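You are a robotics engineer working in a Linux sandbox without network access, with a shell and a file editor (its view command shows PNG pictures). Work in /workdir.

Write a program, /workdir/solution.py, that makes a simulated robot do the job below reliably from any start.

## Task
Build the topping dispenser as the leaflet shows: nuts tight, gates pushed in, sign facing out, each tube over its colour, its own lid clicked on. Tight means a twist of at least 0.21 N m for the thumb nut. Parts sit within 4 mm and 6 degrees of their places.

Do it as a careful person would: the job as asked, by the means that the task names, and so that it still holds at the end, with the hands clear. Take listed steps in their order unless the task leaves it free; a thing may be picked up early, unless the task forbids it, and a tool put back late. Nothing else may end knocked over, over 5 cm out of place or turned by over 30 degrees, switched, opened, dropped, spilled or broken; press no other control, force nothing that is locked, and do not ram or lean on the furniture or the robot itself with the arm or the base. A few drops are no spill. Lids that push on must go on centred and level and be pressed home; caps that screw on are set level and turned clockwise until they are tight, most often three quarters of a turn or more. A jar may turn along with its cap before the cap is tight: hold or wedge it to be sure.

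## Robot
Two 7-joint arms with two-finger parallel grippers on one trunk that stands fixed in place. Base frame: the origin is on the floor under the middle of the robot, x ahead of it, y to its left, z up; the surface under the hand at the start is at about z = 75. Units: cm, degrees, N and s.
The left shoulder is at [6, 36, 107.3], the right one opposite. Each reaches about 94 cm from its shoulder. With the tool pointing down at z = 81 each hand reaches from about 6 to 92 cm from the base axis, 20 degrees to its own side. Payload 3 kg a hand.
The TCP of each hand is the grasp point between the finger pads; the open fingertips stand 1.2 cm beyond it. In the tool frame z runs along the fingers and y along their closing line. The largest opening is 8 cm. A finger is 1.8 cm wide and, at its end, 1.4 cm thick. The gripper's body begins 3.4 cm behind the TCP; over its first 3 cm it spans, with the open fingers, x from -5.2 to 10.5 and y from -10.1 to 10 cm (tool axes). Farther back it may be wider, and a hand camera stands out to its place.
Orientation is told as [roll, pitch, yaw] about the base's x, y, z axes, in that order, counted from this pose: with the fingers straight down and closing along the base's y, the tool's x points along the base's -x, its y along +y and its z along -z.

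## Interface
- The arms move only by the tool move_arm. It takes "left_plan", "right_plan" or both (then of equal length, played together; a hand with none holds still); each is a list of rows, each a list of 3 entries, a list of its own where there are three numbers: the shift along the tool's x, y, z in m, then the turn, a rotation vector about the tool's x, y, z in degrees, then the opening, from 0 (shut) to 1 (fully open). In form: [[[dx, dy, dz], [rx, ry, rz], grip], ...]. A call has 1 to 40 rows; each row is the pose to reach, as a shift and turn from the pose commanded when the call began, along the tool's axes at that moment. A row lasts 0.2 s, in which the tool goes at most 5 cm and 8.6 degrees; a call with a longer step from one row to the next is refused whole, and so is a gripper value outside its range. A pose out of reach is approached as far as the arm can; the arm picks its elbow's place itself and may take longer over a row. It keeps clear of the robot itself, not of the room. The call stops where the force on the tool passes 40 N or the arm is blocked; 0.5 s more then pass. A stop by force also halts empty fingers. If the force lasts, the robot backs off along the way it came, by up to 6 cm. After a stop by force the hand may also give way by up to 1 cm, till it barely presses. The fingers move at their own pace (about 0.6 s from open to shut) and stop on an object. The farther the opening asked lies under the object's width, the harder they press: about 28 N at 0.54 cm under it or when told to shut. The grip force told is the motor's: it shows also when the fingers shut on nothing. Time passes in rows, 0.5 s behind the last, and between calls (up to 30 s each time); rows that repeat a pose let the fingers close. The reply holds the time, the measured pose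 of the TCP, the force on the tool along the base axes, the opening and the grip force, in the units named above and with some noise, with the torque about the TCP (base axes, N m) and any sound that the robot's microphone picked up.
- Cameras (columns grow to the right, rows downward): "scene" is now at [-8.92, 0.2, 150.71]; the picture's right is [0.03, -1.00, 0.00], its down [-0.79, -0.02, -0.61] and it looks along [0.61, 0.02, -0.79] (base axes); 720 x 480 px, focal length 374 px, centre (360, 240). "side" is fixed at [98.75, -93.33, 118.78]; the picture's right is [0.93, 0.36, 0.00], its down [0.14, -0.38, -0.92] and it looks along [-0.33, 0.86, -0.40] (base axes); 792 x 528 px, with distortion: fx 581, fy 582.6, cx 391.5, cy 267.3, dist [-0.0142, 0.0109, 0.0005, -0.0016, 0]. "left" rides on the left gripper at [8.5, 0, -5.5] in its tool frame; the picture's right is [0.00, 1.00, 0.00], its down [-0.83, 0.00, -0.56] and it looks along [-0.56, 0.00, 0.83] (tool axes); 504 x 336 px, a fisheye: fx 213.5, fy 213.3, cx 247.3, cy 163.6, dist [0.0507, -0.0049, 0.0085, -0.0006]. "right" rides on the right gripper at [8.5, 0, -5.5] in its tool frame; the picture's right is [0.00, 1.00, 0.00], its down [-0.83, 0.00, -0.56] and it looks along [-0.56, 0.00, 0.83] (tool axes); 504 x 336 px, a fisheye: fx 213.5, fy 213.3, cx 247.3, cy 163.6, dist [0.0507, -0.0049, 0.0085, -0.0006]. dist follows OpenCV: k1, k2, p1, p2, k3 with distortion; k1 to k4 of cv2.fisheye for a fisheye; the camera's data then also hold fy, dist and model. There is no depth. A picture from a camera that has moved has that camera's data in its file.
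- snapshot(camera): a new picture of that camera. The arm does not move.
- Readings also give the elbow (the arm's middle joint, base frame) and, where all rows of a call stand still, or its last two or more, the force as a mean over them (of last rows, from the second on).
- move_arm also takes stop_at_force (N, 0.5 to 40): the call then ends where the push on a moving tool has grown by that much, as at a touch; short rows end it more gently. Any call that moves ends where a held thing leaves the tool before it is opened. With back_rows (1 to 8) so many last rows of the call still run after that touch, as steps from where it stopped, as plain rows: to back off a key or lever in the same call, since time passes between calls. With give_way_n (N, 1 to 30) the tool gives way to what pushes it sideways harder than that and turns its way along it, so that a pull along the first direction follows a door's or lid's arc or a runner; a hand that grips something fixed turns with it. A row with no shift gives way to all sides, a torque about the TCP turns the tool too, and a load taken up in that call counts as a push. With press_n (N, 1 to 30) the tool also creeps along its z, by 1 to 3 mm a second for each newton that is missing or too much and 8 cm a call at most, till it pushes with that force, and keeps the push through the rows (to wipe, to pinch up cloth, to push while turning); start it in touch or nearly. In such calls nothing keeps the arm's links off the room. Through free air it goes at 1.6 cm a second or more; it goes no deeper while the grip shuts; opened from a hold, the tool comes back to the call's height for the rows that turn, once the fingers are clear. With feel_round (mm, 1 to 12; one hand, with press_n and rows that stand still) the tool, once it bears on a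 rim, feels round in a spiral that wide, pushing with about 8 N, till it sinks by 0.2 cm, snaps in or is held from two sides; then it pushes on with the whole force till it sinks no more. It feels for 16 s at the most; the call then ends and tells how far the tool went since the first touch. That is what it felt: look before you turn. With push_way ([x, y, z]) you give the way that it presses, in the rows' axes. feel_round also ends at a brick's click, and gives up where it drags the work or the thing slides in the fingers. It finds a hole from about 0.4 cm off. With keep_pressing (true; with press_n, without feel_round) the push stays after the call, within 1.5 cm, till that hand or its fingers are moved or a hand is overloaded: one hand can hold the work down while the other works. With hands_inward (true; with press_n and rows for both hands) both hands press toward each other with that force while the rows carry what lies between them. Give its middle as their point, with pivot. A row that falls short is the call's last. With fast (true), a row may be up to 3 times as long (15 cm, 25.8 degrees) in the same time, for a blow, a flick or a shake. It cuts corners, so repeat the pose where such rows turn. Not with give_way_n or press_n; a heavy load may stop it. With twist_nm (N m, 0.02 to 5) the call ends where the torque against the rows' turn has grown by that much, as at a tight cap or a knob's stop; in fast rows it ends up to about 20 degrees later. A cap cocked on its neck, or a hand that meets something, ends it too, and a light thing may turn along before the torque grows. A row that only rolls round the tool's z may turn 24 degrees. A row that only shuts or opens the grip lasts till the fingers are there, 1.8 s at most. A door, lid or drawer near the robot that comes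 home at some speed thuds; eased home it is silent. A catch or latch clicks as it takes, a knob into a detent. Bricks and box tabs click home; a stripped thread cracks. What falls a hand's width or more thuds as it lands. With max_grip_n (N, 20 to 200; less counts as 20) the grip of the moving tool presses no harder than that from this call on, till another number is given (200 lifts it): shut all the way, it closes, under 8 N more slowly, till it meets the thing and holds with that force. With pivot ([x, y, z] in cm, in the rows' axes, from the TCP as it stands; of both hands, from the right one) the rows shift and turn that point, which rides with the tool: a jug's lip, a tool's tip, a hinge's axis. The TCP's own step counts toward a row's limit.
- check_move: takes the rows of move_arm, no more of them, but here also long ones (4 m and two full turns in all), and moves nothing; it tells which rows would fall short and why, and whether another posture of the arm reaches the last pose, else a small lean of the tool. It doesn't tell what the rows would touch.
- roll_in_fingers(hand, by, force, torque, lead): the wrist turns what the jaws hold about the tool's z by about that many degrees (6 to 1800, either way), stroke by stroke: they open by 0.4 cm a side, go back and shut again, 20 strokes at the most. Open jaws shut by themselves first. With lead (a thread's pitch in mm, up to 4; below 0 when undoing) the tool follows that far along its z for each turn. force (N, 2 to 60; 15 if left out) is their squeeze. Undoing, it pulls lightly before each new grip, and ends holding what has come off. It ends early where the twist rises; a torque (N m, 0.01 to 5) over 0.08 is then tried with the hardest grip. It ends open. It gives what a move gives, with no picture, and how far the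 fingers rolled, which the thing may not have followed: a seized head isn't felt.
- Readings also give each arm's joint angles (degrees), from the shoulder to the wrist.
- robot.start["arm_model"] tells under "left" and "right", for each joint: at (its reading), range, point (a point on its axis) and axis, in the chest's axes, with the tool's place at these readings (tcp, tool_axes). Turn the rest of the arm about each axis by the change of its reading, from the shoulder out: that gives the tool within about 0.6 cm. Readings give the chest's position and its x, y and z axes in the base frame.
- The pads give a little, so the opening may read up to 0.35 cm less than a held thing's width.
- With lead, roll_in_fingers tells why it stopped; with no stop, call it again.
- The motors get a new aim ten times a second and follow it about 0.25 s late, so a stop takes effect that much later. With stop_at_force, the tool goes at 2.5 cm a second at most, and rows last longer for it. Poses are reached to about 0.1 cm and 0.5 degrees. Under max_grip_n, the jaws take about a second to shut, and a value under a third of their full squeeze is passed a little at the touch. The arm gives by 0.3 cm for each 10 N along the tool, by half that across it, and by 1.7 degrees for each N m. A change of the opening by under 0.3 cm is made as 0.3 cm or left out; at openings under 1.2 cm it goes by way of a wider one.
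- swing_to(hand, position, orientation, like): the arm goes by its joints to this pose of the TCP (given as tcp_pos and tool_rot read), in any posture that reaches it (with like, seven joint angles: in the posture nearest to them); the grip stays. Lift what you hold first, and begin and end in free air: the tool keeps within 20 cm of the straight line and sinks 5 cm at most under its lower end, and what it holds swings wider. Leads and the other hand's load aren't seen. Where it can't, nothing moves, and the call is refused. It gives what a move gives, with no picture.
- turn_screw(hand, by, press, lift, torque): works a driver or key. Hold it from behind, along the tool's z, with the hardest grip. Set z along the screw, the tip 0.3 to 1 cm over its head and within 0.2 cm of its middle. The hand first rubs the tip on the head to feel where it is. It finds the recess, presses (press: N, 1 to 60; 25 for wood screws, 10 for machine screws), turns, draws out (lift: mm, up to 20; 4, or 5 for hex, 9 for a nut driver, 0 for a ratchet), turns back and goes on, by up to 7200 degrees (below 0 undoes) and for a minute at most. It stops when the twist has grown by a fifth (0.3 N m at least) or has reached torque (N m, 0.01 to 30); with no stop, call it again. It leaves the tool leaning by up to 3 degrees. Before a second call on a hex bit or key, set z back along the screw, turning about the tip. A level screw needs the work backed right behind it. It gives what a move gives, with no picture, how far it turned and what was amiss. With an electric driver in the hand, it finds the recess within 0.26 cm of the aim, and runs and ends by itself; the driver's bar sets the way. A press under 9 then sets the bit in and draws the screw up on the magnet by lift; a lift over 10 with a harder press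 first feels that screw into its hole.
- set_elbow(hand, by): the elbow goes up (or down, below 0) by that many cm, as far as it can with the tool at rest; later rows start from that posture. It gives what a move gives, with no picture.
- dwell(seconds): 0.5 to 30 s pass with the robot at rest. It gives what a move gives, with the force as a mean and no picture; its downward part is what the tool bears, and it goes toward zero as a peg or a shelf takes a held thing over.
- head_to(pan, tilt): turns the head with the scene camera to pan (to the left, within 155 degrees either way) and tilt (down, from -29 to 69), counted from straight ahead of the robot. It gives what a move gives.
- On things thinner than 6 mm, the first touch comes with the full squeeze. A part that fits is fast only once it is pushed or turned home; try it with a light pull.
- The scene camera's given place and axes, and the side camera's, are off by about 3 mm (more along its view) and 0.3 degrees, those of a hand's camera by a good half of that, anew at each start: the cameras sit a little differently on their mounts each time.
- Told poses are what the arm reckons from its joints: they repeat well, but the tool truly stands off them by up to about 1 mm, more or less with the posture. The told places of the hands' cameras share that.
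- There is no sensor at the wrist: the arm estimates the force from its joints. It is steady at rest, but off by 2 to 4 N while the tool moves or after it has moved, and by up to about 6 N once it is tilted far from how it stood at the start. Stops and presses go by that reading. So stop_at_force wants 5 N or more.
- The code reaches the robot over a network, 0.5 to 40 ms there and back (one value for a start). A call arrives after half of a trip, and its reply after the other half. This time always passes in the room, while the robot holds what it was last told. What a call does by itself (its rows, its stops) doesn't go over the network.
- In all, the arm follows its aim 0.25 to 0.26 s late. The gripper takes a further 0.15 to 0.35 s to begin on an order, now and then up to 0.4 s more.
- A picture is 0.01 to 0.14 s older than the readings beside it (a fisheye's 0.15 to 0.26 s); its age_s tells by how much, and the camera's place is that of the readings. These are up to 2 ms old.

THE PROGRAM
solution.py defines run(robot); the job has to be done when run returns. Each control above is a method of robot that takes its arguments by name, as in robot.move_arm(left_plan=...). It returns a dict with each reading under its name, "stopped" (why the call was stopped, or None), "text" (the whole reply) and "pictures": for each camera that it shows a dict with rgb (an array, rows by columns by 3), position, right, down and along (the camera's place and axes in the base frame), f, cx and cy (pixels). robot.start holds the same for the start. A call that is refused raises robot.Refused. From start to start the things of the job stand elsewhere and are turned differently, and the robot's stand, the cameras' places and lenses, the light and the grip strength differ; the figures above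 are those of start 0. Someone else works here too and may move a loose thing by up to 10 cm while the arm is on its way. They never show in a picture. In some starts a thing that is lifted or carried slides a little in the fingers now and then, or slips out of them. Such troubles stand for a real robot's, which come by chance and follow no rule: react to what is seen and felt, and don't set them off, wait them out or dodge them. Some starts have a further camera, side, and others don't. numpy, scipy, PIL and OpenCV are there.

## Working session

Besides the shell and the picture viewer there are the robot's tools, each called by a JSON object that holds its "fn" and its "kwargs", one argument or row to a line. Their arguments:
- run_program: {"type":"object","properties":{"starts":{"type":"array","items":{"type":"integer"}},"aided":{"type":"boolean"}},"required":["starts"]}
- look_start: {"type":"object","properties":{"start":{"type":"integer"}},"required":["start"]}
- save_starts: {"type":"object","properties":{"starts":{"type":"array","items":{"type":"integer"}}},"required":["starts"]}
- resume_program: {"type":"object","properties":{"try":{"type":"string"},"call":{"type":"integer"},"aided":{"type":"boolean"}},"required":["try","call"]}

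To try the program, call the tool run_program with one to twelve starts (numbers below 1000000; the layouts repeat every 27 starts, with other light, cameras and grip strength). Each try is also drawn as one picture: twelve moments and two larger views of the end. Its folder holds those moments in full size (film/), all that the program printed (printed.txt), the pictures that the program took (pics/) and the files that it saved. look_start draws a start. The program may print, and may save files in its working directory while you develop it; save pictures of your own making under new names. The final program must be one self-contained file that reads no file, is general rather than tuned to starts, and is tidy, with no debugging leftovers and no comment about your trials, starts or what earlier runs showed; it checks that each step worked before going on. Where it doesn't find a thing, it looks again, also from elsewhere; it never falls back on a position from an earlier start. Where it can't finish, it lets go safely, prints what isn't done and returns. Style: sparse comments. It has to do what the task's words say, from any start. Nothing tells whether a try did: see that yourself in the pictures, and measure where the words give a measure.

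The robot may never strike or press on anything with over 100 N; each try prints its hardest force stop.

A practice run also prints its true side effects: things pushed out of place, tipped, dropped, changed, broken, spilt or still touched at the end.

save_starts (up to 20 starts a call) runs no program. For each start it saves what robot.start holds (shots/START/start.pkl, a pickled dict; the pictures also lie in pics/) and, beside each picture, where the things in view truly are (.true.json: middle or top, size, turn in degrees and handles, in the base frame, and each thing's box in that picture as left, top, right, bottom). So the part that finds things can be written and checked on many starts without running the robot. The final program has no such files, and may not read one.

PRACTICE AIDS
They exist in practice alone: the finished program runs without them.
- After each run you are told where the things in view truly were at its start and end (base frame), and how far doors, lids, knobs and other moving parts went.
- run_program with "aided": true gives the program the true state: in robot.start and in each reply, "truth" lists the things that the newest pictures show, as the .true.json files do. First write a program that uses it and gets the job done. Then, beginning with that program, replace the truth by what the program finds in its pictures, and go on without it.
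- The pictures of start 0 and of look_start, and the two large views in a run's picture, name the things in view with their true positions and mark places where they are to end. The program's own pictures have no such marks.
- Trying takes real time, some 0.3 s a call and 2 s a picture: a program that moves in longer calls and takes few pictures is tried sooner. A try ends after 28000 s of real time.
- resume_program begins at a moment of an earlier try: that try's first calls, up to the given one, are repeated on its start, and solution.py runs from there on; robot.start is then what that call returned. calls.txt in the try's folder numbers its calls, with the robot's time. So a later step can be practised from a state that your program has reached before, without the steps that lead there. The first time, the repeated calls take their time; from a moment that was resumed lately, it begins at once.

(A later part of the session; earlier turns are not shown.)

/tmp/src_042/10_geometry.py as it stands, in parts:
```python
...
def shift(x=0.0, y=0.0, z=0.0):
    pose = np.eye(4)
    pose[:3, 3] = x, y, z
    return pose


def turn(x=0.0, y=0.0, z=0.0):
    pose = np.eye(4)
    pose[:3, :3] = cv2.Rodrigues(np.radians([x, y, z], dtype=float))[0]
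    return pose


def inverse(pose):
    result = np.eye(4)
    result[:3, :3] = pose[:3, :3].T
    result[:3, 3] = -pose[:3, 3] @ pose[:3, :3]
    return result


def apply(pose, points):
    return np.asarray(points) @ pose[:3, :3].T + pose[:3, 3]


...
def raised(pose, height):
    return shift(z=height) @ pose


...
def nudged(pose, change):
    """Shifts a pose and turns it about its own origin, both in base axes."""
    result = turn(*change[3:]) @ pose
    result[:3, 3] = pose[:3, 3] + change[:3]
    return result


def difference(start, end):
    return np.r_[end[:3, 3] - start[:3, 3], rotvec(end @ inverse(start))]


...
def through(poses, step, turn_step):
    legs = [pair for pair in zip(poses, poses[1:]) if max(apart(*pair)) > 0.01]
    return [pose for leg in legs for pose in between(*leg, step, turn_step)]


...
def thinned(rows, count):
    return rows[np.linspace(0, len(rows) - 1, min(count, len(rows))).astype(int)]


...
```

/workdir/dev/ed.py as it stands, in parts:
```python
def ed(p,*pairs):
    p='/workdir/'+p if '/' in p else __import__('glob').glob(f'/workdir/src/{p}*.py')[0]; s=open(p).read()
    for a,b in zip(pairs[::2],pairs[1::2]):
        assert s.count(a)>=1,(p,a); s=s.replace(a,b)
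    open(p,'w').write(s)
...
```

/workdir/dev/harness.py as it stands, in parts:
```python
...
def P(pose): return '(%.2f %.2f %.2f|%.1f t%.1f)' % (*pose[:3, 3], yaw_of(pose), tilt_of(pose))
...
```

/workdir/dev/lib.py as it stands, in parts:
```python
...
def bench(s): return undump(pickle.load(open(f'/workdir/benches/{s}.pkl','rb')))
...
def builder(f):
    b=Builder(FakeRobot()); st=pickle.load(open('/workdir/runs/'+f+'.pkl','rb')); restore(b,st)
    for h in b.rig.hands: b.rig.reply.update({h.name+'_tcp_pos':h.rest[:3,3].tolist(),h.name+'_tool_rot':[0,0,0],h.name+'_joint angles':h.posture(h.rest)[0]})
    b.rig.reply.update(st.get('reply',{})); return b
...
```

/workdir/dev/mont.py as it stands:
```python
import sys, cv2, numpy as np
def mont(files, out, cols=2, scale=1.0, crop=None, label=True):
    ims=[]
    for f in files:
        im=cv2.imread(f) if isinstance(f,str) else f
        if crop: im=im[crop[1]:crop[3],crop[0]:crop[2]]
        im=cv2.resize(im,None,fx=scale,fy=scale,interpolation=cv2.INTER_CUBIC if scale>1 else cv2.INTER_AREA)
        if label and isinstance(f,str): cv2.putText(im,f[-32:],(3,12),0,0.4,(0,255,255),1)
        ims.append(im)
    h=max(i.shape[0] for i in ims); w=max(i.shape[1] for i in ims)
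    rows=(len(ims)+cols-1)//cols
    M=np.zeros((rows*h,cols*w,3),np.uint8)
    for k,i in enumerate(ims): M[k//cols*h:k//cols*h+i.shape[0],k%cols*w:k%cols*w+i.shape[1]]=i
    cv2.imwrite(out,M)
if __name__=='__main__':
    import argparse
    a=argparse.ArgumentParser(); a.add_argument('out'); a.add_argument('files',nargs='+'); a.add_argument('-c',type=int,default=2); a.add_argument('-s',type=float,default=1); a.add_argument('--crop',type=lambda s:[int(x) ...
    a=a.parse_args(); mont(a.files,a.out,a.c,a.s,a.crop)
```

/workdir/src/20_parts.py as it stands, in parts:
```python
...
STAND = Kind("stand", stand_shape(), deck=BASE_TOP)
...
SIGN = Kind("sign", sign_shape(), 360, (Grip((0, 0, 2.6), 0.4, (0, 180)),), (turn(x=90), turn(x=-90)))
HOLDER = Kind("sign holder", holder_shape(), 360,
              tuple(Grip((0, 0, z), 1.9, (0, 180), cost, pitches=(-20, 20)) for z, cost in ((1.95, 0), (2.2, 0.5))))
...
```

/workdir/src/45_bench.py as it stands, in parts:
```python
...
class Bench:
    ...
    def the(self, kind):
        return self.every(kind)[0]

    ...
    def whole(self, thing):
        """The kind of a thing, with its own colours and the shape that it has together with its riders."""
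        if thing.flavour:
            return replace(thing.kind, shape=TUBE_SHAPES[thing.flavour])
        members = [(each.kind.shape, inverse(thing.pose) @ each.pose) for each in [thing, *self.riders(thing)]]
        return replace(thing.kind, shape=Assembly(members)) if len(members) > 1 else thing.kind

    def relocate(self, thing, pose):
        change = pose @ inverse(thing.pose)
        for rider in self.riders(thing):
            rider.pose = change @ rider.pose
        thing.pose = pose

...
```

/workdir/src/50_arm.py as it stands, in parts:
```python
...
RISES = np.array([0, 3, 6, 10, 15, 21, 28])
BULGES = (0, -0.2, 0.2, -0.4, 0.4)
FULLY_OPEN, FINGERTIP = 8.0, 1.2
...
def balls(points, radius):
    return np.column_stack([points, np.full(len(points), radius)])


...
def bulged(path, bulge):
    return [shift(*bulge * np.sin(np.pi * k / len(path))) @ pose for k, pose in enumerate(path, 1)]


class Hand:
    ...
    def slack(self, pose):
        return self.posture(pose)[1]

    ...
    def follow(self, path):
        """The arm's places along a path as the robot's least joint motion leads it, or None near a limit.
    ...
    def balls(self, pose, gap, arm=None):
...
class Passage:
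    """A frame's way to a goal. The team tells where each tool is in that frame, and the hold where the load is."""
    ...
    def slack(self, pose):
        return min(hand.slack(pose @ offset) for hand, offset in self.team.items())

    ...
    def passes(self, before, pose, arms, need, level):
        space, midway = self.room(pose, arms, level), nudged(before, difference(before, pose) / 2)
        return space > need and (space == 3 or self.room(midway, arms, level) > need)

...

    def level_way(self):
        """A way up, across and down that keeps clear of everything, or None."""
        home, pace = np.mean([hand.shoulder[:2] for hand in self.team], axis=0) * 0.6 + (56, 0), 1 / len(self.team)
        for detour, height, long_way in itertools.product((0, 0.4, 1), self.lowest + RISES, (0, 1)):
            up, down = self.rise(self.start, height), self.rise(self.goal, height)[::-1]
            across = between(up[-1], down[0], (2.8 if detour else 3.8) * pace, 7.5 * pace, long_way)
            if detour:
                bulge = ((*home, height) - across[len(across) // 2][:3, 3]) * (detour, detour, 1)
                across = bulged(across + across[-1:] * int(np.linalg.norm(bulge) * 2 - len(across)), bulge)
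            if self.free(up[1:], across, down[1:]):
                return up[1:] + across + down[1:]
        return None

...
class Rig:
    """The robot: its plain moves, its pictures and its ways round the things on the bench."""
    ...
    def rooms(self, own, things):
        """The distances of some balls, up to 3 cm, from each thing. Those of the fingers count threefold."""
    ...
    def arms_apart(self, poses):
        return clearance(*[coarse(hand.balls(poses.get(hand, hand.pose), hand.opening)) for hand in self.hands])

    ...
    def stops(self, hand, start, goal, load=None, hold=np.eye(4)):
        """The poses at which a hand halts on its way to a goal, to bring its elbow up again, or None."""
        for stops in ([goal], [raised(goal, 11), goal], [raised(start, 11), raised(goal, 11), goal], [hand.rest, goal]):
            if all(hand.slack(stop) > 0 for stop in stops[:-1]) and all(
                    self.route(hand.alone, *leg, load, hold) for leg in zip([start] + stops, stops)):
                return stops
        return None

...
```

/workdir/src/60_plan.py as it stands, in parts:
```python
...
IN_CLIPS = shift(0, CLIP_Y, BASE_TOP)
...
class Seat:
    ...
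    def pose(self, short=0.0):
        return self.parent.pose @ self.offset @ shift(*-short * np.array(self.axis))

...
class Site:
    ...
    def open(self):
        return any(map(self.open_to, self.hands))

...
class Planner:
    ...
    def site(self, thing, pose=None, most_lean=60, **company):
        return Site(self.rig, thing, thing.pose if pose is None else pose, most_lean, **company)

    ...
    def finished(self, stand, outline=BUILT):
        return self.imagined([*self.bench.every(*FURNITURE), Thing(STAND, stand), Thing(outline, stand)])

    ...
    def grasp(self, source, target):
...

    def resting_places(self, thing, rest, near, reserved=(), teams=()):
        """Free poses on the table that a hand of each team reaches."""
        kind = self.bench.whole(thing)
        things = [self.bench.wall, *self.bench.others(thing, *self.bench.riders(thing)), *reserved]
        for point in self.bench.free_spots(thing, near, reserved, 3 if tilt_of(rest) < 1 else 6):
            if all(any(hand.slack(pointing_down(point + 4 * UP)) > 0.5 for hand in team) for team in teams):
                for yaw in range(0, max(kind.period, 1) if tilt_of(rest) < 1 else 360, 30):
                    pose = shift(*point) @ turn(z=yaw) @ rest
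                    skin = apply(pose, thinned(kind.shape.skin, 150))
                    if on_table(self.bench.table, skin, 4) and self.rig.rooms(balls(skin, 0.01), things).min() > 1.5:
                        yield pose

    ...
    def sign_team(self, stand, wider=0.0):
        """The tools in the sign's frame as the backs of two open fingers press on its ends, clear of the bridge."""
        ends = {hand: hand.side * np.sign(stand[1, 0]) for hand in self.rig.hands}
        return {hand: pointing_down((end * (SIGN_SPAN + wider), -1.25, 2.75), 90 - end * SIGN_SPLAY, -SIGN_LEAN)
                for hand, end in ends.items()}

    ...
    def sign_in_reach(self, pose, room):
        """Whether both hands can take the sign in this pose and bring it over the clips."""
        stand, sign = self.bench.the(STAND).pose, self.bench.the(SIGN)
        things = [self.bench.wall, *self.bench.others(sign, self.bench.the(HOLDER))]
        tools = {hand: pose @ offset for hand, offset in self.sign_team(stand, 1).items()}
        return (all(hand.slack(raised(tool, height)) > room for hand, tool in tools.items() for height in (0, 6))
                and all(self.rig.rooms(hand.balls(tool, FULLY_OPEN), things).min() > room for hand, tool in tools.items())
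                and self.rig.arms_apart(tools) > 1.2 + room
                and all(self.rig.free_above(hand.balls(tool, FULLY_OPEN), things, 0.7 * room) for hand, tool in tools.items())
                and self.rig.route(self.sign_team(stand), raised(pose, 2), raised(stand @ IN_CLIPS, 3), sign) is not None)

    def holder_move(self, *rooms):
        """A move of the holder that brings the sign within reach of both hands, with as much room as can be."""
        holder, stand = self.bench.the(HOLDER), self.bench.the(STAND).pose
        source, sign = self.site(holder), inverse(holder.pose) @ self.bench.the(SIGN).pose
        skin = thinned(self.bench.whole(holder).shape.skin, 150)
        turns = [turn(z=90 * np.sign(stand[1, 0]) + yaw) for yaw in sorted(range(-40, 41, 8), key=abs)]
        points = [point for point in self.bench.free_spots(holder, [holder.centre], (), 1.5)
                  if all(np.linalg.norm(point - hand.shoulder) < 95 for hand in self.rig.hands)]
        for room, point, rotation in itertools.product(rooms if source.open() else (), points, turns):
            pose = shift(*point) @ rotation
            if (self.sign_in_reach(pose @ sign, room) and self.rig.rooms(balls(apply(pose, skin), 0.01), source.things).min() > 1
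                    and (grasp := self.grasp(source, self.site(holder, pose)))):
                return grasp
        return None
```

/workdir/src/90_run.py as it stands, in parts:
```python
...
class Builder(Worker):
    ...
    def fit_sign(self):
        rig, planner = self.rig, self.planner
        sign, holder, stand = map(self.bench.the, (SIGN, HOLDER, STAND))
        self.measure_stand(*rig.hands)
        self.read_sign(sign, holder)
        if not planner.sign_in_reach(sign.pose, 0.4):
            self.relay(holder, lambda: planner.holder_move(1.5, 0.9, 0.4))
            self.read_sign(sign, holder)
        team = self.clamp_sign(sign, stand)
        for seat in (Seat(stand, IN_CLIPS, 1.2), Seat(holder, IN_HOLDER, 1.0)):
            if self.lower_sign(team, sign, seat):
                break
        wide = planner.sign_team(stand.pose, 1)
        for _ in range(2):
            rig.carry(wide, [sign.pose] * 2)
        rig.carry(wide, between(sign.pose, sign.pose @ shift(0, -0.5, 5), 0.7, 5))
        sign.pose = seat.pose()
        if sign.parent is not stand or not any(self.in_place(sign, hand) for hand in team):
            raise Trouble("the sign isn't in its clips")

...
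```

```bash
cd /workdir && grep -n -E "STEP [12] " runs/042_start134/log.txt; cat > /tmp/a.py <<'E'
exec(open('/workdir/dev/lib.py').read())
for st in ('01','21'):
    B=builder('042_start134/state_'+st); b=B.bench; pl=B.planner; rig=B.rig
    h=b.the(HOLDER)
    for hd in rig.hands: hd.opening=8
    print(st,P(h.pose),P(b.the(STAND).pose))
    if st=='21': b.relocate(h,h.pose@turn(z=180))
    else: pl=pl.finished(b.the(STAND).pose)
    R=Rig.route; n=[0]
    class Stop(Exception): pass
    def route(s,team,a,c,*k):
        t=time.time(); r=R(s,team,a,c,*k); n[0]+=1; print('  route',P(a),P(c),r is not None,'%.1f'%(time.time()-t),flush=True)
        if n[0]>5: raise Stop()
        return r
    Rig.route=route
    for room in (1.5,.7):
        n[0]=0; t=time.time()
        try: g=pl.holder_move(room); print(room,g and P(g.goal),time.time()-t,flush=True)
        except Stop: print('stop',time.time()-t)
    Rig.route=R
E
timeout 400 python /tmp/a.py 2>&1 | cut -c1-200 | grep -v '^$'
```

```text
27:[34 182s] STEP 1 stand
28:[34 198s] STEP 2 crumb tray
01 (65.67 -32.48 75.00|-58.6 t0.0) (63.61 -2.71 75.00|87.9 t0.0)
  route (44.97 -34.54 77.60|82.0 t0.0) (68.50 -2.89 79.60|87.9 t0.0) True 1.8
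1.5 (45.02 -34.53 75.00|82.0 t0.0) 2.1909985542297363
  route (47.97 -36.05 77.60|90.0 t0.0) (68.50 -2.89 79.60|87.9 t0.0) True 1.7
0.7 (48.02 -36.04 75.00|90.0 t0.0) 2.1187424659729004
21 (65.67 -32.48 75.00|-58.6 t0.0) (63.68 -2.70 75.00|87.8 t0.0)
  route (44.97 -34.54 77.60|82.0 t0.0) (68.57 -2.89 79.60|87.8 t0.0) False 2.4
  route (43.47 -33.04 77.60|82.0 t0.0) (68.57 -2.89 79.60|87.8 t0.0) False 2.6
  route (43.47 -34.54 77.60|82.0 t0.0) (68.57 -2.89 79.60|87.8 t0.0) False 2.2
  route (43.47 -36.04 77.60|82.0 t0.0) (68.57 -2.89 79.60|87.8 t0.0) False 2.2
  route (41.98 -33.04 77.60|90.0 t0.0) (68.57 -2.89 79.60|87.8 t0.0) False 2.3
  route (41.97 -33.04 77.60|82.0 t0.0) (68.57 -2.89 79.60|87.8 t0.0) False 2.3
stop 14.784104824066162
  route (47.97 -36.05 77.60|90.0 t0.0) (68.57 -2.89 79.60|87.8 t0.0) False 2.5
  route (46.48 -33.05 77.60|98.0 t0.0) (68.57 -2.89 79.60|87.8 t0.0) False 2.2
  route (46.48 -31.55 77.60|98.0 t0.0) (68.57 -2.89 79.60|87.8 t0.0) False 2.8
  route (46.47 -34.55 77.60|90.0 t0.0) (68.57 -2.89 79.60|87.8 t0.0) False 2.7
  route (46.48 -30.05 77.60|98.0 t0.0) (68.57 -2.89 79.60|87.8 t0.0) False 3.1
  route (46.47 -36.05 77.60|90.0 t0.0) (68.57 -2.89 79.60|87.8 t0.0) False 2.1
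stop 15.938749551773071
```

```bash
cd /workdir && cat > /tmp/a.py <<'E'
exec(open('/workdir/dev/lib.py').read())
def free(self, up, across, down):
    path = [self.start] + up + across + down
    top=max(p[2,3] for p in path)
    if min(map(self.slack, path)) <= self.least_slack:
        print('  slack',top); return False
    arms = [hand.follow([pose @ offset for pose in path]) for hand, offset in self.team.items()]
    if not all(arms):
        print('  joints',top,[a is not None for a in arms]); return False
    states = list(zip(path, zip(*arms)))
    aloft = min(self.room(*states[k]) for k in (len(up), -len(down) - 1))
    needs = ([(min(0.2, self.room(*states[0], False) - 0.3), False)] * len(up)
             + [(np.clip(aloft - 0.3, 0.2, 1.2), True)] * len(across)
             + [(np.clip(self.room(*states[-1], False) - 0.3, 0, 0.2), False)] * len(down))
    for k,(before, state, need) in enumerate(zip(path, states[1:], needs)):
        if not self.passes(before, *state, *need):
            pose,ar=state
            for pp in (pose,nudged(before, difference(before, pose) / 2)):
                tools = {hand: pp @ offset for hand, offset in self.team.items()}
                res=[]
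                for nm,own in [(h.name,h.balls(tools[h],8,a)) for h,a in zip(tools,ar)]+[('cargo',balls(apply(pp,self.cargo),.01))]:
                    r=self.rig.rooms(own,self.things); res.append('%s %s %.2f'%(nm,self.things[r.argmin()].kind.name,r.min()))
                print('  room',top,k,len(up),len(across),len(down),P(pp),need,res,'arms %.1f'%self.rig.arms_apart(tools))
            return False
    print('  ok',top); return True
Passage.free=free
for st in ('01','21'):
    B=builder('042_start134/state_'+st); b=B.bench; pl=B.planner; rig=B.rig
    for hd in rig.hands: hd.opening=8
    s=b.the(STAND).pose
    if st=='01': pl=pl.finished(s)
    print(st)
    pl.rig.route(pl.sign_team(s),shift(44.97,-34.54,77.6)@turn(z=82),raised(s@IN_CLIPS,3),b.the(SIGN))
for t in b.things:
    if t.parent: print(t.kind.name,P(inverse(s)@t.pose))
E
timeout 400 python /tmp/a.py 2>&1 | cut -c1-220 | grep -v '^$' | head -70; grep -n "BUILT" src/20_parts.py
```

```text
01
  room 79.6 1 1 21 1 (46.09 -33.03 77.70|82.3 t0.0) (np.float64(0.8656985968968507), True) ['left dispenser 0.82', 'right wall 3.00', 'cargo wall 3.00'] arms 4.9
  room 79.6 1 1 21 1 (45.53 -33.79 77.65|82.1 t0.0) (np.float64(0.8656985968968507), True) ['left dispenser 1.30', 'right wall 3.00', 'cargo wall 3.00'] arms 4.9
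  slack 79.6
  room 80.0 2 2 21 1 (46.09 -33.03 80.00|82.3 t0.0) (np.float64(1.1374433130794266), True) ['left dispenser 0.82', 'right wall 3.00', 'cargo wall 3.00'] arms 4.8
  room 80.0 2 2 21 1 (45.53 -33.79 80.00|82.1 t0.0) (np.float64(1.1374433130794266), True) ['left dispenser 1.30', 'right wall 3.00', 'cargo wall 3.00'] arms 4.8
  slack 80.0
  room 83.0 5 5 21 3 (46.09 -33.03 83.00|82.3 t0.0) (np.float64(1.2), True) ['left dispenser 0.82', 'right wall 3.00', 'cargo wall 3.00'] arms 4.8
  room 83.0 5 5 21 3 (45.53 -33.79 83.00|82.1 t0.0) (np.float64(1.2), True) ['left dispenser 1.30', 'right wall 3.00', 'cargo wall 3.00'] arms 4.8
  slack 83.0
  room 87.0 8 8 21 6 (46.09 -33.03 87.00|82.3 t0.0) (np.float64(1.2), True) ['left dispenser 0.91', 'right wall 3.00', 'cargo wall 3.00'] arms 4.8
  room 87.0 8 8 21 6 (45.53 -33.79 87.00|82.1 t0.0) (np.float64(1.2), True) ['left dispenser 1.36', 'right wall 3.00', 'cargo wall 3.00'] arms 4.8
  slack 87.0
  room 92.0 15 12 21 10 (49.45 -28.51 92.00|83.1 t0.0) (np.float64(1.2), True) ['left dispenser 0.78', 'right wall 3.00', 'cargo wall 3.00'] arms 5.0
  room 92.0 15 12 21 10 (48.89 -29.26 92.00|83.0 t0.0) (np.float64(1.2), True) ['left dispenser 1.04', 'right wall 3.00', 'cargo wall 3.00'] arms 5.0
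  slack 92.0
  room 96.725 20 15 21 13 (51.69 -25.50 96.39|83.7 t0.0) (np.float64(1.2), True) ['left dispenser 1.12', 'right wall 3.00', 'cargo wall 3.00'] arms 5.0
  room 96.725 20 15 21 13 (51.13 -26.25 96.42|83.5 t0.0) (np.float64(1.2), True) ['left dispenser 1.06', 'right wall 3.00', 'cargo wall 3.00'] arms 5.1
  slack 96.725
  room 97.52727272727273 25 16 21 13 (56.18 -19.47 96.85|84.8 t0.0) (np.float64(1.2), True) ['left dispenser 2.25', 'right wall 3.00', 'cargo dispenser 2.62'] arms 4.7
  room 97.52727272727273 25 16 21 13 (55.62 -20.22 96.89|84.7 t0.0) (np.float64(1.2), True) ['left dispenser 2.98', 'right wall 3.00', 'cargo wall 3.00'] arms 4.8
  slack 97.52727272727273
  room 79.6 2 1 29 1 (46.80 -30.80 77.39|82.4 t0.0) (np.float64(0.8656985968968507), True) ['left dispenser -0.30', 'right wall 3.00', 'cargo wall 3.00'] arms 4.7
  room 79.6 2 1 29 1 (46.35 -31.73 77.44|82.3 t0.0) (np.float64(0.8656985968968507), True) ['left dispenser 0.48', 'right wall 3.00', 'cargo wall 3.00'] arms 4.8
  slack 79.6
  room 80.0 2 2 29 1 (45.89 -32.66 80.00|82.2 t0.0) (np.float64(1.1374433130794266), True) ['left dispenser 1.01', 'right wall 3.00', 'cargo wall 3.00'] arms 4.8
  room 80.0 2 2 29 1 (45.43 -33.60 80.00|82.1 t0.0) (np.float64(1.1374433130794266), True) ['left dispenser 1.39', 'right wall 3.00', 'cargo wall 3.00'] arms 4.8
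  slack 80.0
  room 83.0 5 5 29 3 (45.89 -32.66 83.00|82.2 t0.0) (np.float64(1.2), True) ['left dispenser 1.01', 'right wall 3.00', 'cargo wall 3.00'] arms 4.8
  room 83.0 5 5 29 3 (45.43 -33.60 83.00|82.1 t0.0) (np.float64(1.2), True) ['left dispenser 1.39', 'right wall 3.00', 'cargo wall 3.00'] arms 4.8
  slack 83.0
  room 87.0 8 8 29 6 (45.89 -32.66 87.00|82.2 t0.0) (np.float64(1.2), True) ['left dispenser 1.08', 'right wall 3.00', 'cargo wall 3.00'] arms 4.8
  room 87.0 8 8 29 6 (45.43 -33.60 87.00|82.1 t0.0) (np.float64(1.2), True) ['left dispenser 1.45', 'right wall 3.00', 'cargo wall 3.00'] arms 4.8
  slack 87.0
  room 92.0 15 12 29 10 (48.63 -27.12 92.00|82.8 t0.0) (np.float64(1.2), True) ['left dispenser 0.59', 'right wall 3.00', 'cargo wall 3.00'] arms 4.9
  room 92.0 15 12 29 10 (48.17 -28.03 92.00|82.7 t0.0) (np.float64(1.2), True) ['left dispenser 1.53', 'right wall 3.00', 'cargo wall 3.00'] arms 5.0
  slack 92.0
  room 98.05643917667452 30 15 29 13 (58.92 -9.91 97.93|85.3 t0.0) (np.float64(1.2), True) ['left wall 3.00', 'right wall 3.00', 'cargo dispenser 0.62'] arms 4.5
  room 98.05643917667452 30 15 29 13 (58.52 -10.41 97.97|85.2 t0.0) (np.float64(1.2), True) ['left wall 3.00', 'right wall 3.00', 'cargo dispenser 0.89'] arms 4.5
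  slack 98.04378145643281
  ok 105.03683696165326
21
  room 79.6 2 1 21 1 (47.22 -31.53 77.79|82.6 t0.0) (np.float64(1.2), True) ['left bridge 0.04', 'right wall 3.00', 'cargo wall 3.00'] arms 4.8
  room 79.6 2 1 21 1 (46.66 -32.28 77.74|82.4 t0.0) (np.float64(1.2), True) ['left bridge 0.84', 'right wall 3.00', 'cargo wall 3.00'] arms 4.8
  slack 79.6
  room 80.0 3 2 21 1 (47.22 -31.53 80.00|82.6 t0.0) (np.float64(1.2), True) ['left bridge -0.17', 'right wall 3.00', 'cargo wall 3.00'] arms 4.8
  room 80.0 3 2 21 1 (46.66 -32.28 80.00|82.4 t0.0) (np.float64(1.2), True) ['left bridge 0.69', 'right wall 3.00', 'cargo wall 3.00'] arms 4.8
  slack 80.0
  room 83.0 6 5 21 3 (47.22 -31.53 83.00|82.6 t0.0) (np.float64(1.2), True) ['left bridge 0.11', 'right wall 3.00', 'cargo wall 3.00'] arms 4.8
  room 83.0 6 5 21 3 (46.66 -32.28 83.00|82.4 t0.0) (np.float64(1.2), True) ['left tube 0.76', 'right wall 3.00', 'cargo wall 3.00'] arms 4.8
  slack 83.0
  room 87.0 9 8 21 6 (47.22 -31.53 87.00|82.6 t0.0) (np.float64(0.999090973713753), True) ['left brown lid 0.40', 'right wall 3.00', 'cargo wall 3.00'] arms 4.8
  room 87.0 9 8 21 6 (46.66 -32.28 87.00|82.4 t0.0) (np.float64(0.999090973713753), True) ['left brown lid 0.67', 'right wall 3.00', 'cargo wall 3.00'] arms 4.8
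  slack 87.0
  room 92.0 16 12 21 10 (50.59 -27.00 92.00|83.4 t0.0) (np.float64(1.2), True) ['left brown lid 0.33', 'right wall 3.00', 'cargo wall 3.00'] arms 4.9
  room 92.0 16 12 21 10 (50.03 -27.76 92.00|83.2 t0.0) (np.float64(1.2), True) ['left brown lid 1.16', 'right wall 3.00', 'cargo wall 3.00'] arms 4.9
  slack 92.0
  room 96.725 24 15 21 13 (56.21 -19.47 96.16|84.8 t0.0) (np.float64(1.2), True) ['left pink lid 1.71', 'right wall 3.00', 'cargo brown lid 2.68'] arms 4.7
  room 96.725 24 15 21 13 (55.65 -20.22 96.19|84.6 t0.0) (np.float64(1.2), True) ['left brown lid 2.55', 'right wall 3.00', 'cargo wall 3.00'] arms 4.7
  slack 96.725
  room 97.52727272727273 25 16 21 12 (56.21 -19.47 96.25|84.8 t0.0) (np.float64(1.2), True) ['left pink lid 1.82', 'right wall 3.00', 'cargo brown lid 2.68'] arms 4.7
  room 97.52727272727273 25 16 21 12 (55.65 -20.22 96.31|84.6 t0.0) (np.float64(1.2), True) ['left brown lid 2.66', 'right wall 3.00', 'cargo wall 3.00'] arms 4.7
  slack 97.52727272727273
  room 79.6 2 1 29 1 (46.81 -30.80 77.39|82.4 t0.0) (np.float64(1.2), True) ['left bridge -0.31', 'right wall 3.00', 'cargo wall 3.00'] arms 4.7
  room 79.6 2 1 29 1 (46.35 -31.73 77.44|82.3 t0.0) (np.float64(1.2), True) ['left bridge 0.45', 'right wall 3.00', 'cargo wall 3.00'] arms 4.8
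  slack 79.6
  room 80.0 3 2 29 1 (46.81 -30.80 80.00|82.4 t0.0) (np.float64(1.2), True) ['left bridge -0.56', 'right wall 3.00', 'cargo wall 3.00'] arms 4.8
  room 80.0 3 2 29 1 (46.35 -31.73 80.00|82.3 t0.0) (np.float64(1.2), True) ['left bridge 0.26', 'right wall 3.00', 'cargo wall 3.00'] arms 4.8
  slack 80.0
  room 83.0 6 5 29 3 (46.81 -30.80 83.00|82.4 t0.0) (np.float64(1.2), True) ['left bridge -0.43', 'right wall 3.00', 'cargo wall 3.00'] arms 4.8
259:HALF_BUILT, BUILT = Kind("half a dispenser", outline_shape(13.9)), Kind("dispenser", outline_shape(22.4))
```

```bash
cd /workdir && grep -n -A14 -E "^def (between|through)" src/10_geometry.py | head -50; sed -n '/def free_spots/,/^$/p' src/45_bench.py; sed -n '/^def outline_shape/,$p' src/20_parts.py; cat dev/ed.py
```

```text
77:def between(start, end, step, turn_step, long_way=False):
78-    change = difference(start, end)
79-    if long_way:
80-        change[3:] -= 360 * unit(change[3:])
81-    count = max(1, int(np.ceil(max(np.linalg.norm(change[:3]) / step, np.linalg.norm(change[3:]) / turn_step))))
82-    return [nudged(start, change * k / count) for k in range(1, count + 1)]
83-
84-
85:def through(poses, step, turn_step):
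86-    legs = [pair for pair in zip(poses, poses[1:]) if max(apart(*pair)) > 0.01]
87-    return [pose for leg in legs for pose in between(*leg, step, turn_step)]
88-
89-
90-def yaw_of(pose):
91-    return np.degrees(np.arctan2(pose[1, 0], pose[0, 0]))
92-
93-
94-def tilt_of(pose):
95-    return np.degrees(np.arccos(max(-1, min(pose[2, 2], 1))))
96-
97-
98-def tilt_axis(pose):
99-    """The axis of its own about which a pose is tilted."""
    def free_spots(self, thing, near, reserved, step):
        """Places on the table for a thing, first the roomy ones that lie near the given points."""
        marks = [spread(6 - half, half - 6, step) for half in TABLE_HALF]
        points = apply(self.table.pose, list(itertools.product(*marks, [0])))
        others = [self.wall, *self.others(thing, *self.riders(thing)), *reserved]
        room = np.min([other.distance(points + 0.3 * UP) for other in others], 0) - min(thing.kind.shape.radius, 5)
        cost = np.maximum(6 - room, 0) ** 2 + sum(np.linalg.norm(points - point, axis=1) for point in near) / 3
        return [points[k] for k in np.argsort(cost) if room[k] > 0.5]
def outline_shape(top):
    return Shape([Box(span(15.7), span(2.8, ROW_Y), (POST_TOP, 12.4)), Box(span(10.4), span(2.8, ROW_Y), (12.4, top))],
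                 step=2)


def axial_grips(width, *heights, yaws=(0,)):
    return tuple(Grip((0, 0, z), width, yaws, 0.3 * k) for k, z in enumerate(heights))


def round_grips(width, *heights):
    """Grips on the axis, and one short of it for a part that is hard to reach."""
    return axial_grips(width, *heights) + (Grip((0.9, 0, heights[1]), width, (0,), 5, 1.6, (30, 60), True),)


def turning_grips(width, *heights):
    """Slanted grips just short of the axis, with which a flat round part can be stood on its rim."""
    return tuple(Grip((0.3 * side, 0, z), width, (0,), 1, 1.6, tuple(sorted((38 * side, 150 * side))), True)
                 for z in heights for side in SIDES)


def makeshift_grips(thing):
    """Level grips from all sides on a part as it lies. It may turn as the fingers shut."""
    skin, rotation, grips = thing.surface(), thing.pose[:3, :3], []
    grid = np.stack(np.meshgrid(*map(spread, skin.min(0), skin.max(0), [0.12] * 3)), -1).reshape(-1, 3)
    body = grid[thing.distance(grid) < 0.05] - thing.pose[:3, 3]
    low, high = body[:, 2].min(), body[:, 2].max()
    for tips, yaw in itertools.product((high - 0.9, (low + high) / 2 - 0.45), range(0, 180, 15)):
        upper = body[body[:, 2] > tips] @ turn(z=yaw)[:3, :3]
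        middle = upper[:, 0].mean()
        x, y, z = upper[np.abs(upper[:, 0] - middle) < 0.9].T
        width, core = np.ptp(y), y[(np.abs(x - middle) < 0.3) & (z > tips + 0.3)]
        if width < 7 and len(core) and np.ptp(y[z > tips + 0.3]) > width - 0.15:
            centre = apply(turn(z=yaw), (middle, y.min() + width / 2, tips + 1.25))
            grips.append(Grip(tuple(centre), width, (yaw, yaw + 180), 3 * (width - np.ptp(core)), min(1.6, 8 - width),
                              (-52, 52), True, tuple(rotvec(rotation.T))))
    return grips


ON_SIDE, UPSIDE_DOWN = turn(x=90), turn(x=180)
ACROSS = (90, 270)
STAND = Kind("stand", stand_shape(), deck=BASE_TOP)
TRAY = Kind("crumb tray", tray_shape(), 180,
            tuple(Grip((x, 3.6, z), 0.3, (0, 180), z + abs(x)) for x in (0, -4, 4, -8, 8) for z in (1.95, 2.15)),
            deck=TRAY_FLOOR)
BRIDGE = Kind("bridge", bridge_shape(), 180,
              axial_grips(5.6, 1.4, 1.7) + tuple(Grip((x, 0, z), 5.54, ACROSS, z + x / 4, 0.66)
                                                for x in (0, PITCH) for z in (2.46, 2.6, 2.7)),
              leads=((-POST_X, 0, 0), (POST_X, 0, 0)), deck=1.2)
CUP = Kind("cup", cup_shape(), 0, round_grips(4.9, 2.95, 3.25, 2.0, 1.3), (ON_SIDE, UPSIDE_DOWN), (15, 30, 105))
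NUT = Kind("thumb nut", Shape([Round((0.4, NUT_HEIGHT), 1.46, "black", bore=0.39), Round((0, 0.4), 0.9)], step=0.2), 0,
           axial_grips(2.95, 1.6, 1.95) + turning_grips(2.95, 1.7, 0.1), (ON_SIDE, UPSIDE_DOWN), (15, 30, 105))
VALVE = Kind("valve body", valve_shape(), 180,
             (Grip((0, 0, 5.5), 4.1, range(0, 180, 15), pitches=(0, 0)), Grip((0, 0, 5.72), 4.1, range(0, 180, 15), 0.3),
              Grip((0, 0, 3.7), 4.8, (90,), -3), Grip((0, 0, 3.7), 5.0, cost=-3),
              Grip((0, 0, 2.3), 4.8, (90,), 2, rough=True)),
             tuple(turn(*axis) for tilt in (56, 90, 103) for axis in ((tilt, 0), (0, tilt))) + (UPSIDE_DOWN,),
             twins=(turn(z=90),))
GATE = Kind("slide gate", gate_shape(), 360,
            (Grip((0, -2.9, 2.0), 2.8, ACROSS), Grip((0, -2.5, 1.9), 2.8, ACROSS, 0.3),
             Grip((0, -3.4, 2.0), 2.8, ACROSS, 1.5), Grip((0, -2.52, 2.4), 1.35, (0, 180), 0.5),
             *[Grip((0.5 * side, -2.52, 2.4), 1.35, (0, 180), 2, rough=True) for side in SIDES],
             *[Grip((0, -1.4, z), 2.8, ACROSS, 2, rough=True) for z in (1.7, 0.2)]),
            (turn(y=90), turn(y=-90), turn(x=90), turn(x=-160)), (15, 30, 70), ((-1.4, 3.2, 0), (1.4, 3.2, 0)))
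TUBE = Kind("tube", tube_shape(), 0, round_grips(5.0, 7.4, 8.4, 6.0, 4.6), (ON_SIDE,))
TUBE_SHAPES = {flavour: tube_shape(flavour, "black" if flavour == "brown" else flavour) for flavour in FLAVOURS}
LIDS = [Kind(f"{colour} lid", lid_shape(colour), 0, round_grips(5.6, 1.4, 1.7) + turning_grips(5.6, -0.3),
             (ON_SIDE, UPSIDE_DOWN), (15, 30)) for colour in FLAVOURS]
SIGN = Kind("sign", sign_shape(), 360, (Grip((0, 0, 2.6), 0.4, (0, 180)),), (turn(x=90), turn(x=-90)))
HOLDER = Kind("sign holder", holder_shape(), 360,
              tuple(Grip((0, 0, z), 1.9, (0, 180), cost, pitches=(-20, 20)) for z, cost in ((1.95, 0), (2.2, 0.5))))
IN_HOLDER = shift(z=0.6)
RACK_FLOOR = 0.65
RACK_HOLES = [(8.2 * k, y, radius, RACK_FLOOR) for k in COLUMNS for y, radius in ((4, 1.64), (-4, 1.25))]
RACK = Kind("rack", Shape([Box(span(11.5), span(7), (0, 2.75), "wood", holes=RACK_HOLES)]), deck=2.75)
LEAFLET = Kind("leaflet", Shape([Box(span(21), (0, 0.1), (0.5, 30.5), "grey")],
                                [segment((x, 0, 1.3), (x, 0, 27.4), 0.6) for x in (-10.1, 0, 10.1)]
                                + [segment((-20, 0, z), (20, 0, z), 0.6) for z in (10, 18.7, 27.4)], step=0.6))
LEAFLET_LEAN = turn(x=-30)
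EASEL_FOOT = Kind("easel", Shape([Box(span(21), (0, 18.5), (0, 0.5))], step=1), deck=0.5)
TABLE_HALF = np.array([40.5, 60.0])
TABLE = Kind("table", Shape([Box(*map(span, TABLE_HALF), (-0.1, 0), "grey")], step=1.5), 180, deck=0)
ELBOW_ROOM = Kind("room for a hand", Shape([Round((-5, 10), 11)], step=3))
HALF_BUILT, BUILT = Kind("half a dispenser", outline_shape(13.9)), Kind("dispenser", outline_shape(22.4))
WALL = Kind("wall", Shape([Box(span(150), (0, 40), (0, 100))], step=10))
def ed(p,*pairs):
    p='/workdir/'+p if '/' in p else __import__('glob').glob(f'/workdir/src/{p}*.py')[0]; s=open(p).read()
    for a,b in zip(pairs[::2],pairs[1::2]):
        assert s.count(a)>=1,(p,a); s=s.replace(a,b)
    open(p,'w').write(s)
def cut(p,a,b,new=''):
    p=__import__('glob').glob(f'/workdir/src/{p}*.py')[0]; s=open(p).read(); i=s.index(a); j=s.index(b,i+1) if b else len(s)
    open(p,'w').write(s[:i]+new+s[j:])
```

```bash
cd /workdir && cp -r src /tmp/src_043 && python - <<'E'
exec(open('dev/ed.py').read())
ed('50','''    def level_way(self):''','''    def ceiling(self, pose, height):
        higher = (raised(pose, rise) for rise in np.arange(height - pose[2, 3], 0, -0.5))
        return next((each for each in higher if self.slack(each) > 0.4), pose)

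    def level_way(self):''',
'''itertools.product((0, 0.4, 1), self.lowest + RISES, (0, 1)):''','''itertools.product(DETOURS, self.lowest + RISES, (0, 1)[:3 - len(self.team)]):''',
'''                bulge = ((*home, height) - across[len(across) // 2][:3, 3]) * (detour, detour, 1)
                across = bulged(across + across[-1:] * int(np.linalg.norm(bulge) * 2 - len(across)), bulge)
''','''                bulge = np.append(home - across[len(across) // 2][:2, 3], 0) * detour
                track = bulged(across + across[-1:] * int(np.linalg.norm(bulge) * 2 - len(across)), bulge)
                across = through([up[-1], *[self.ceiling(pose, height) for pose in track[:-1]], down[0]], 4.2 * pace, 7.5 * pace)
''',
'''BULGES = (''','''DETOURS = (0, 0.4, 1, 0.15)
BULGES = (''')
ed('60','''        """Whether both hands can take the sign in this pose and bring it over the clips."""''','''        """Whether both hands can take the sign in this pose."""''',
'''things, 0.7 * room) for hand, tool in tools.items())
                and self.rig.route(self.sign_team(stand), raised(pose, 2), raised(stand @ IN_CLIPS, 3), sign) is not None)
''','''things, 0.7 * room) for hand, tool in tools.items()))

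    def sign_way(self, start, goal=None):
        stand = self.bench.the(STAND).pose
        goal = stand @ IN_CLIPS if goal is None else goal
        return self.rig.route(self.sign_team(stand), raised(start, 2), raised(goal, 3), self.bench.the(SIGN))
''',
'''            pose = shift(*point) @ rotation
            if (self.sign_in_reach(pose @ sign, room) and self.rig.rooms(balls(apply(pose, skin), 0.01), source.things).min() > 1
                    and (grasp := self.grasp(source, self.site(holder, pose)))):
                return grasp
''','''            pose = shift(*point) @ rotation
            if (all(np.linalg.norm(point - end) > 2 * room for end in dead_ends) and self.sign_in_reach(pose @ sign, room)
                    and self.rig.rooms(balls(apply(pose, skin), 0.01), source.things).min() > 1
                    and (grasp := self.grasp(source, self.site(holder, pose)))):
                if self.sign_way(pose @ sign) and self.can_carry(holder, grasp):
                    return grasp
                dead_ends.append(point)
''',
'''        skin = thinned(self.bench.whole(holder).shape.skin, 150)
''','''        skin, dead_ends = thinned(self.bench.whole(holder).shape.skin, 150), []
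''',
'''    def resting_places(self''','''    def can_carry(self, thing, grasp):
        start, end = thing.pose @ grasp.take, grasp.goal @ inverse(grasp.hold)
        return self.rig.stops(grasp.hand, raised(start, 2), raised(end, 6), thing, grasp.hold)

    def resting_places(self''')
ed('90','''        if not planner.sign_in_reach(sign.pose, 0.4):''','''        if not (planner.sign_in_reach(sign.pose, 0.4) and planner.sign_way(sign.pose)):''')
E
cat > /tmp/a.py <<'E'
exec(open('/workdir/dev/lib.py').read())
for st in ('01','21'):
    B=builder('042_start134/state_'+st); b=B.bench; pl=B.planner; rig=B.rig
    h=b.the(HOLDER)
    for hd in rig.hands: hd.opening=8
    if st=='21': b.relocate(h,h.pose@turn(z=180))
    else: pl=pl.finished(b.the(STAND).pose)
    R=Rig.route; n=[0]
    def route(s,team,a,c,*k):
        t=time.time(); r=R(s,team,a,c,*k); n[0]+=1; print('  route',len(team),P(a),P(c),r is not None,'%.1f'%(time.time()-t),flush=True)
        if r and len(team)==2: print('    ',' '.join('%.0f,%.0f,%.0f'%tuple(p[:3,3]) for p in r[::3]))
        return r
    Rig.route=route
    t=time.time(); g=pl.holder_move(1.5,.9,.4); print(g and P(g.goal),time.time()-t,flush=True)
    Rig.route=R
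E
timeout 400 python /tmp/a.py 2>&1 | cut -c1-400 | head -40
```

```text
  route 2 (44.97 -34.54 77.60|82.0 t0.0) (68.50 -2.89 79.60|87.9 t0.0) True 1.5
     45,-35,79 45,-35,83 45,-35,86 45,-35,90 45,-35,94 45,-35,98 46,-32,101 48,-29,105 50,-24,105 53,-19,105 56,-14,105 58,-11,105 60,-8,105 63,-6,105 65,-5,104 67,-4,100 68,-3,97 69,-3,94 69,-3,90 69,-3,86 69,-3,82
  route 1 (65.67 -32.48 78.95|121.4 t170.0) (45.02 -34.53 82.95|-98.0 t170.0) True 0.0
(45.02 -34.53 75.00|82.0 t0.0) 1.9208829402923584
  route 2 (44.97 -34.54 77.60|82.0 t0.0) (68.57 -2.89 79.60|87.8 t0.0) True 2.0
     45,-35,79 45,-35,83 45,-35,86 45,-35,90 45,-35,94 45,-35,98 46,-32,101 48,-29,105 50,-24,105 53,-19,105 56,-14,105 58,-11,105 61,-8,105 63,-6,105 65,-5,104 66,-4,100 68,-3,96 69,-3,92 69,-3,88 69,-3,85 69,-3,81
  route 1 (65.67 -32.48 78.95|-58.6 t170.0) (45.02 -34.53 82.95|-98.0 t170.0) True 0.0
(45.02 -34.53 75.00|82.0 t0.0) 2.7522823810577393
```

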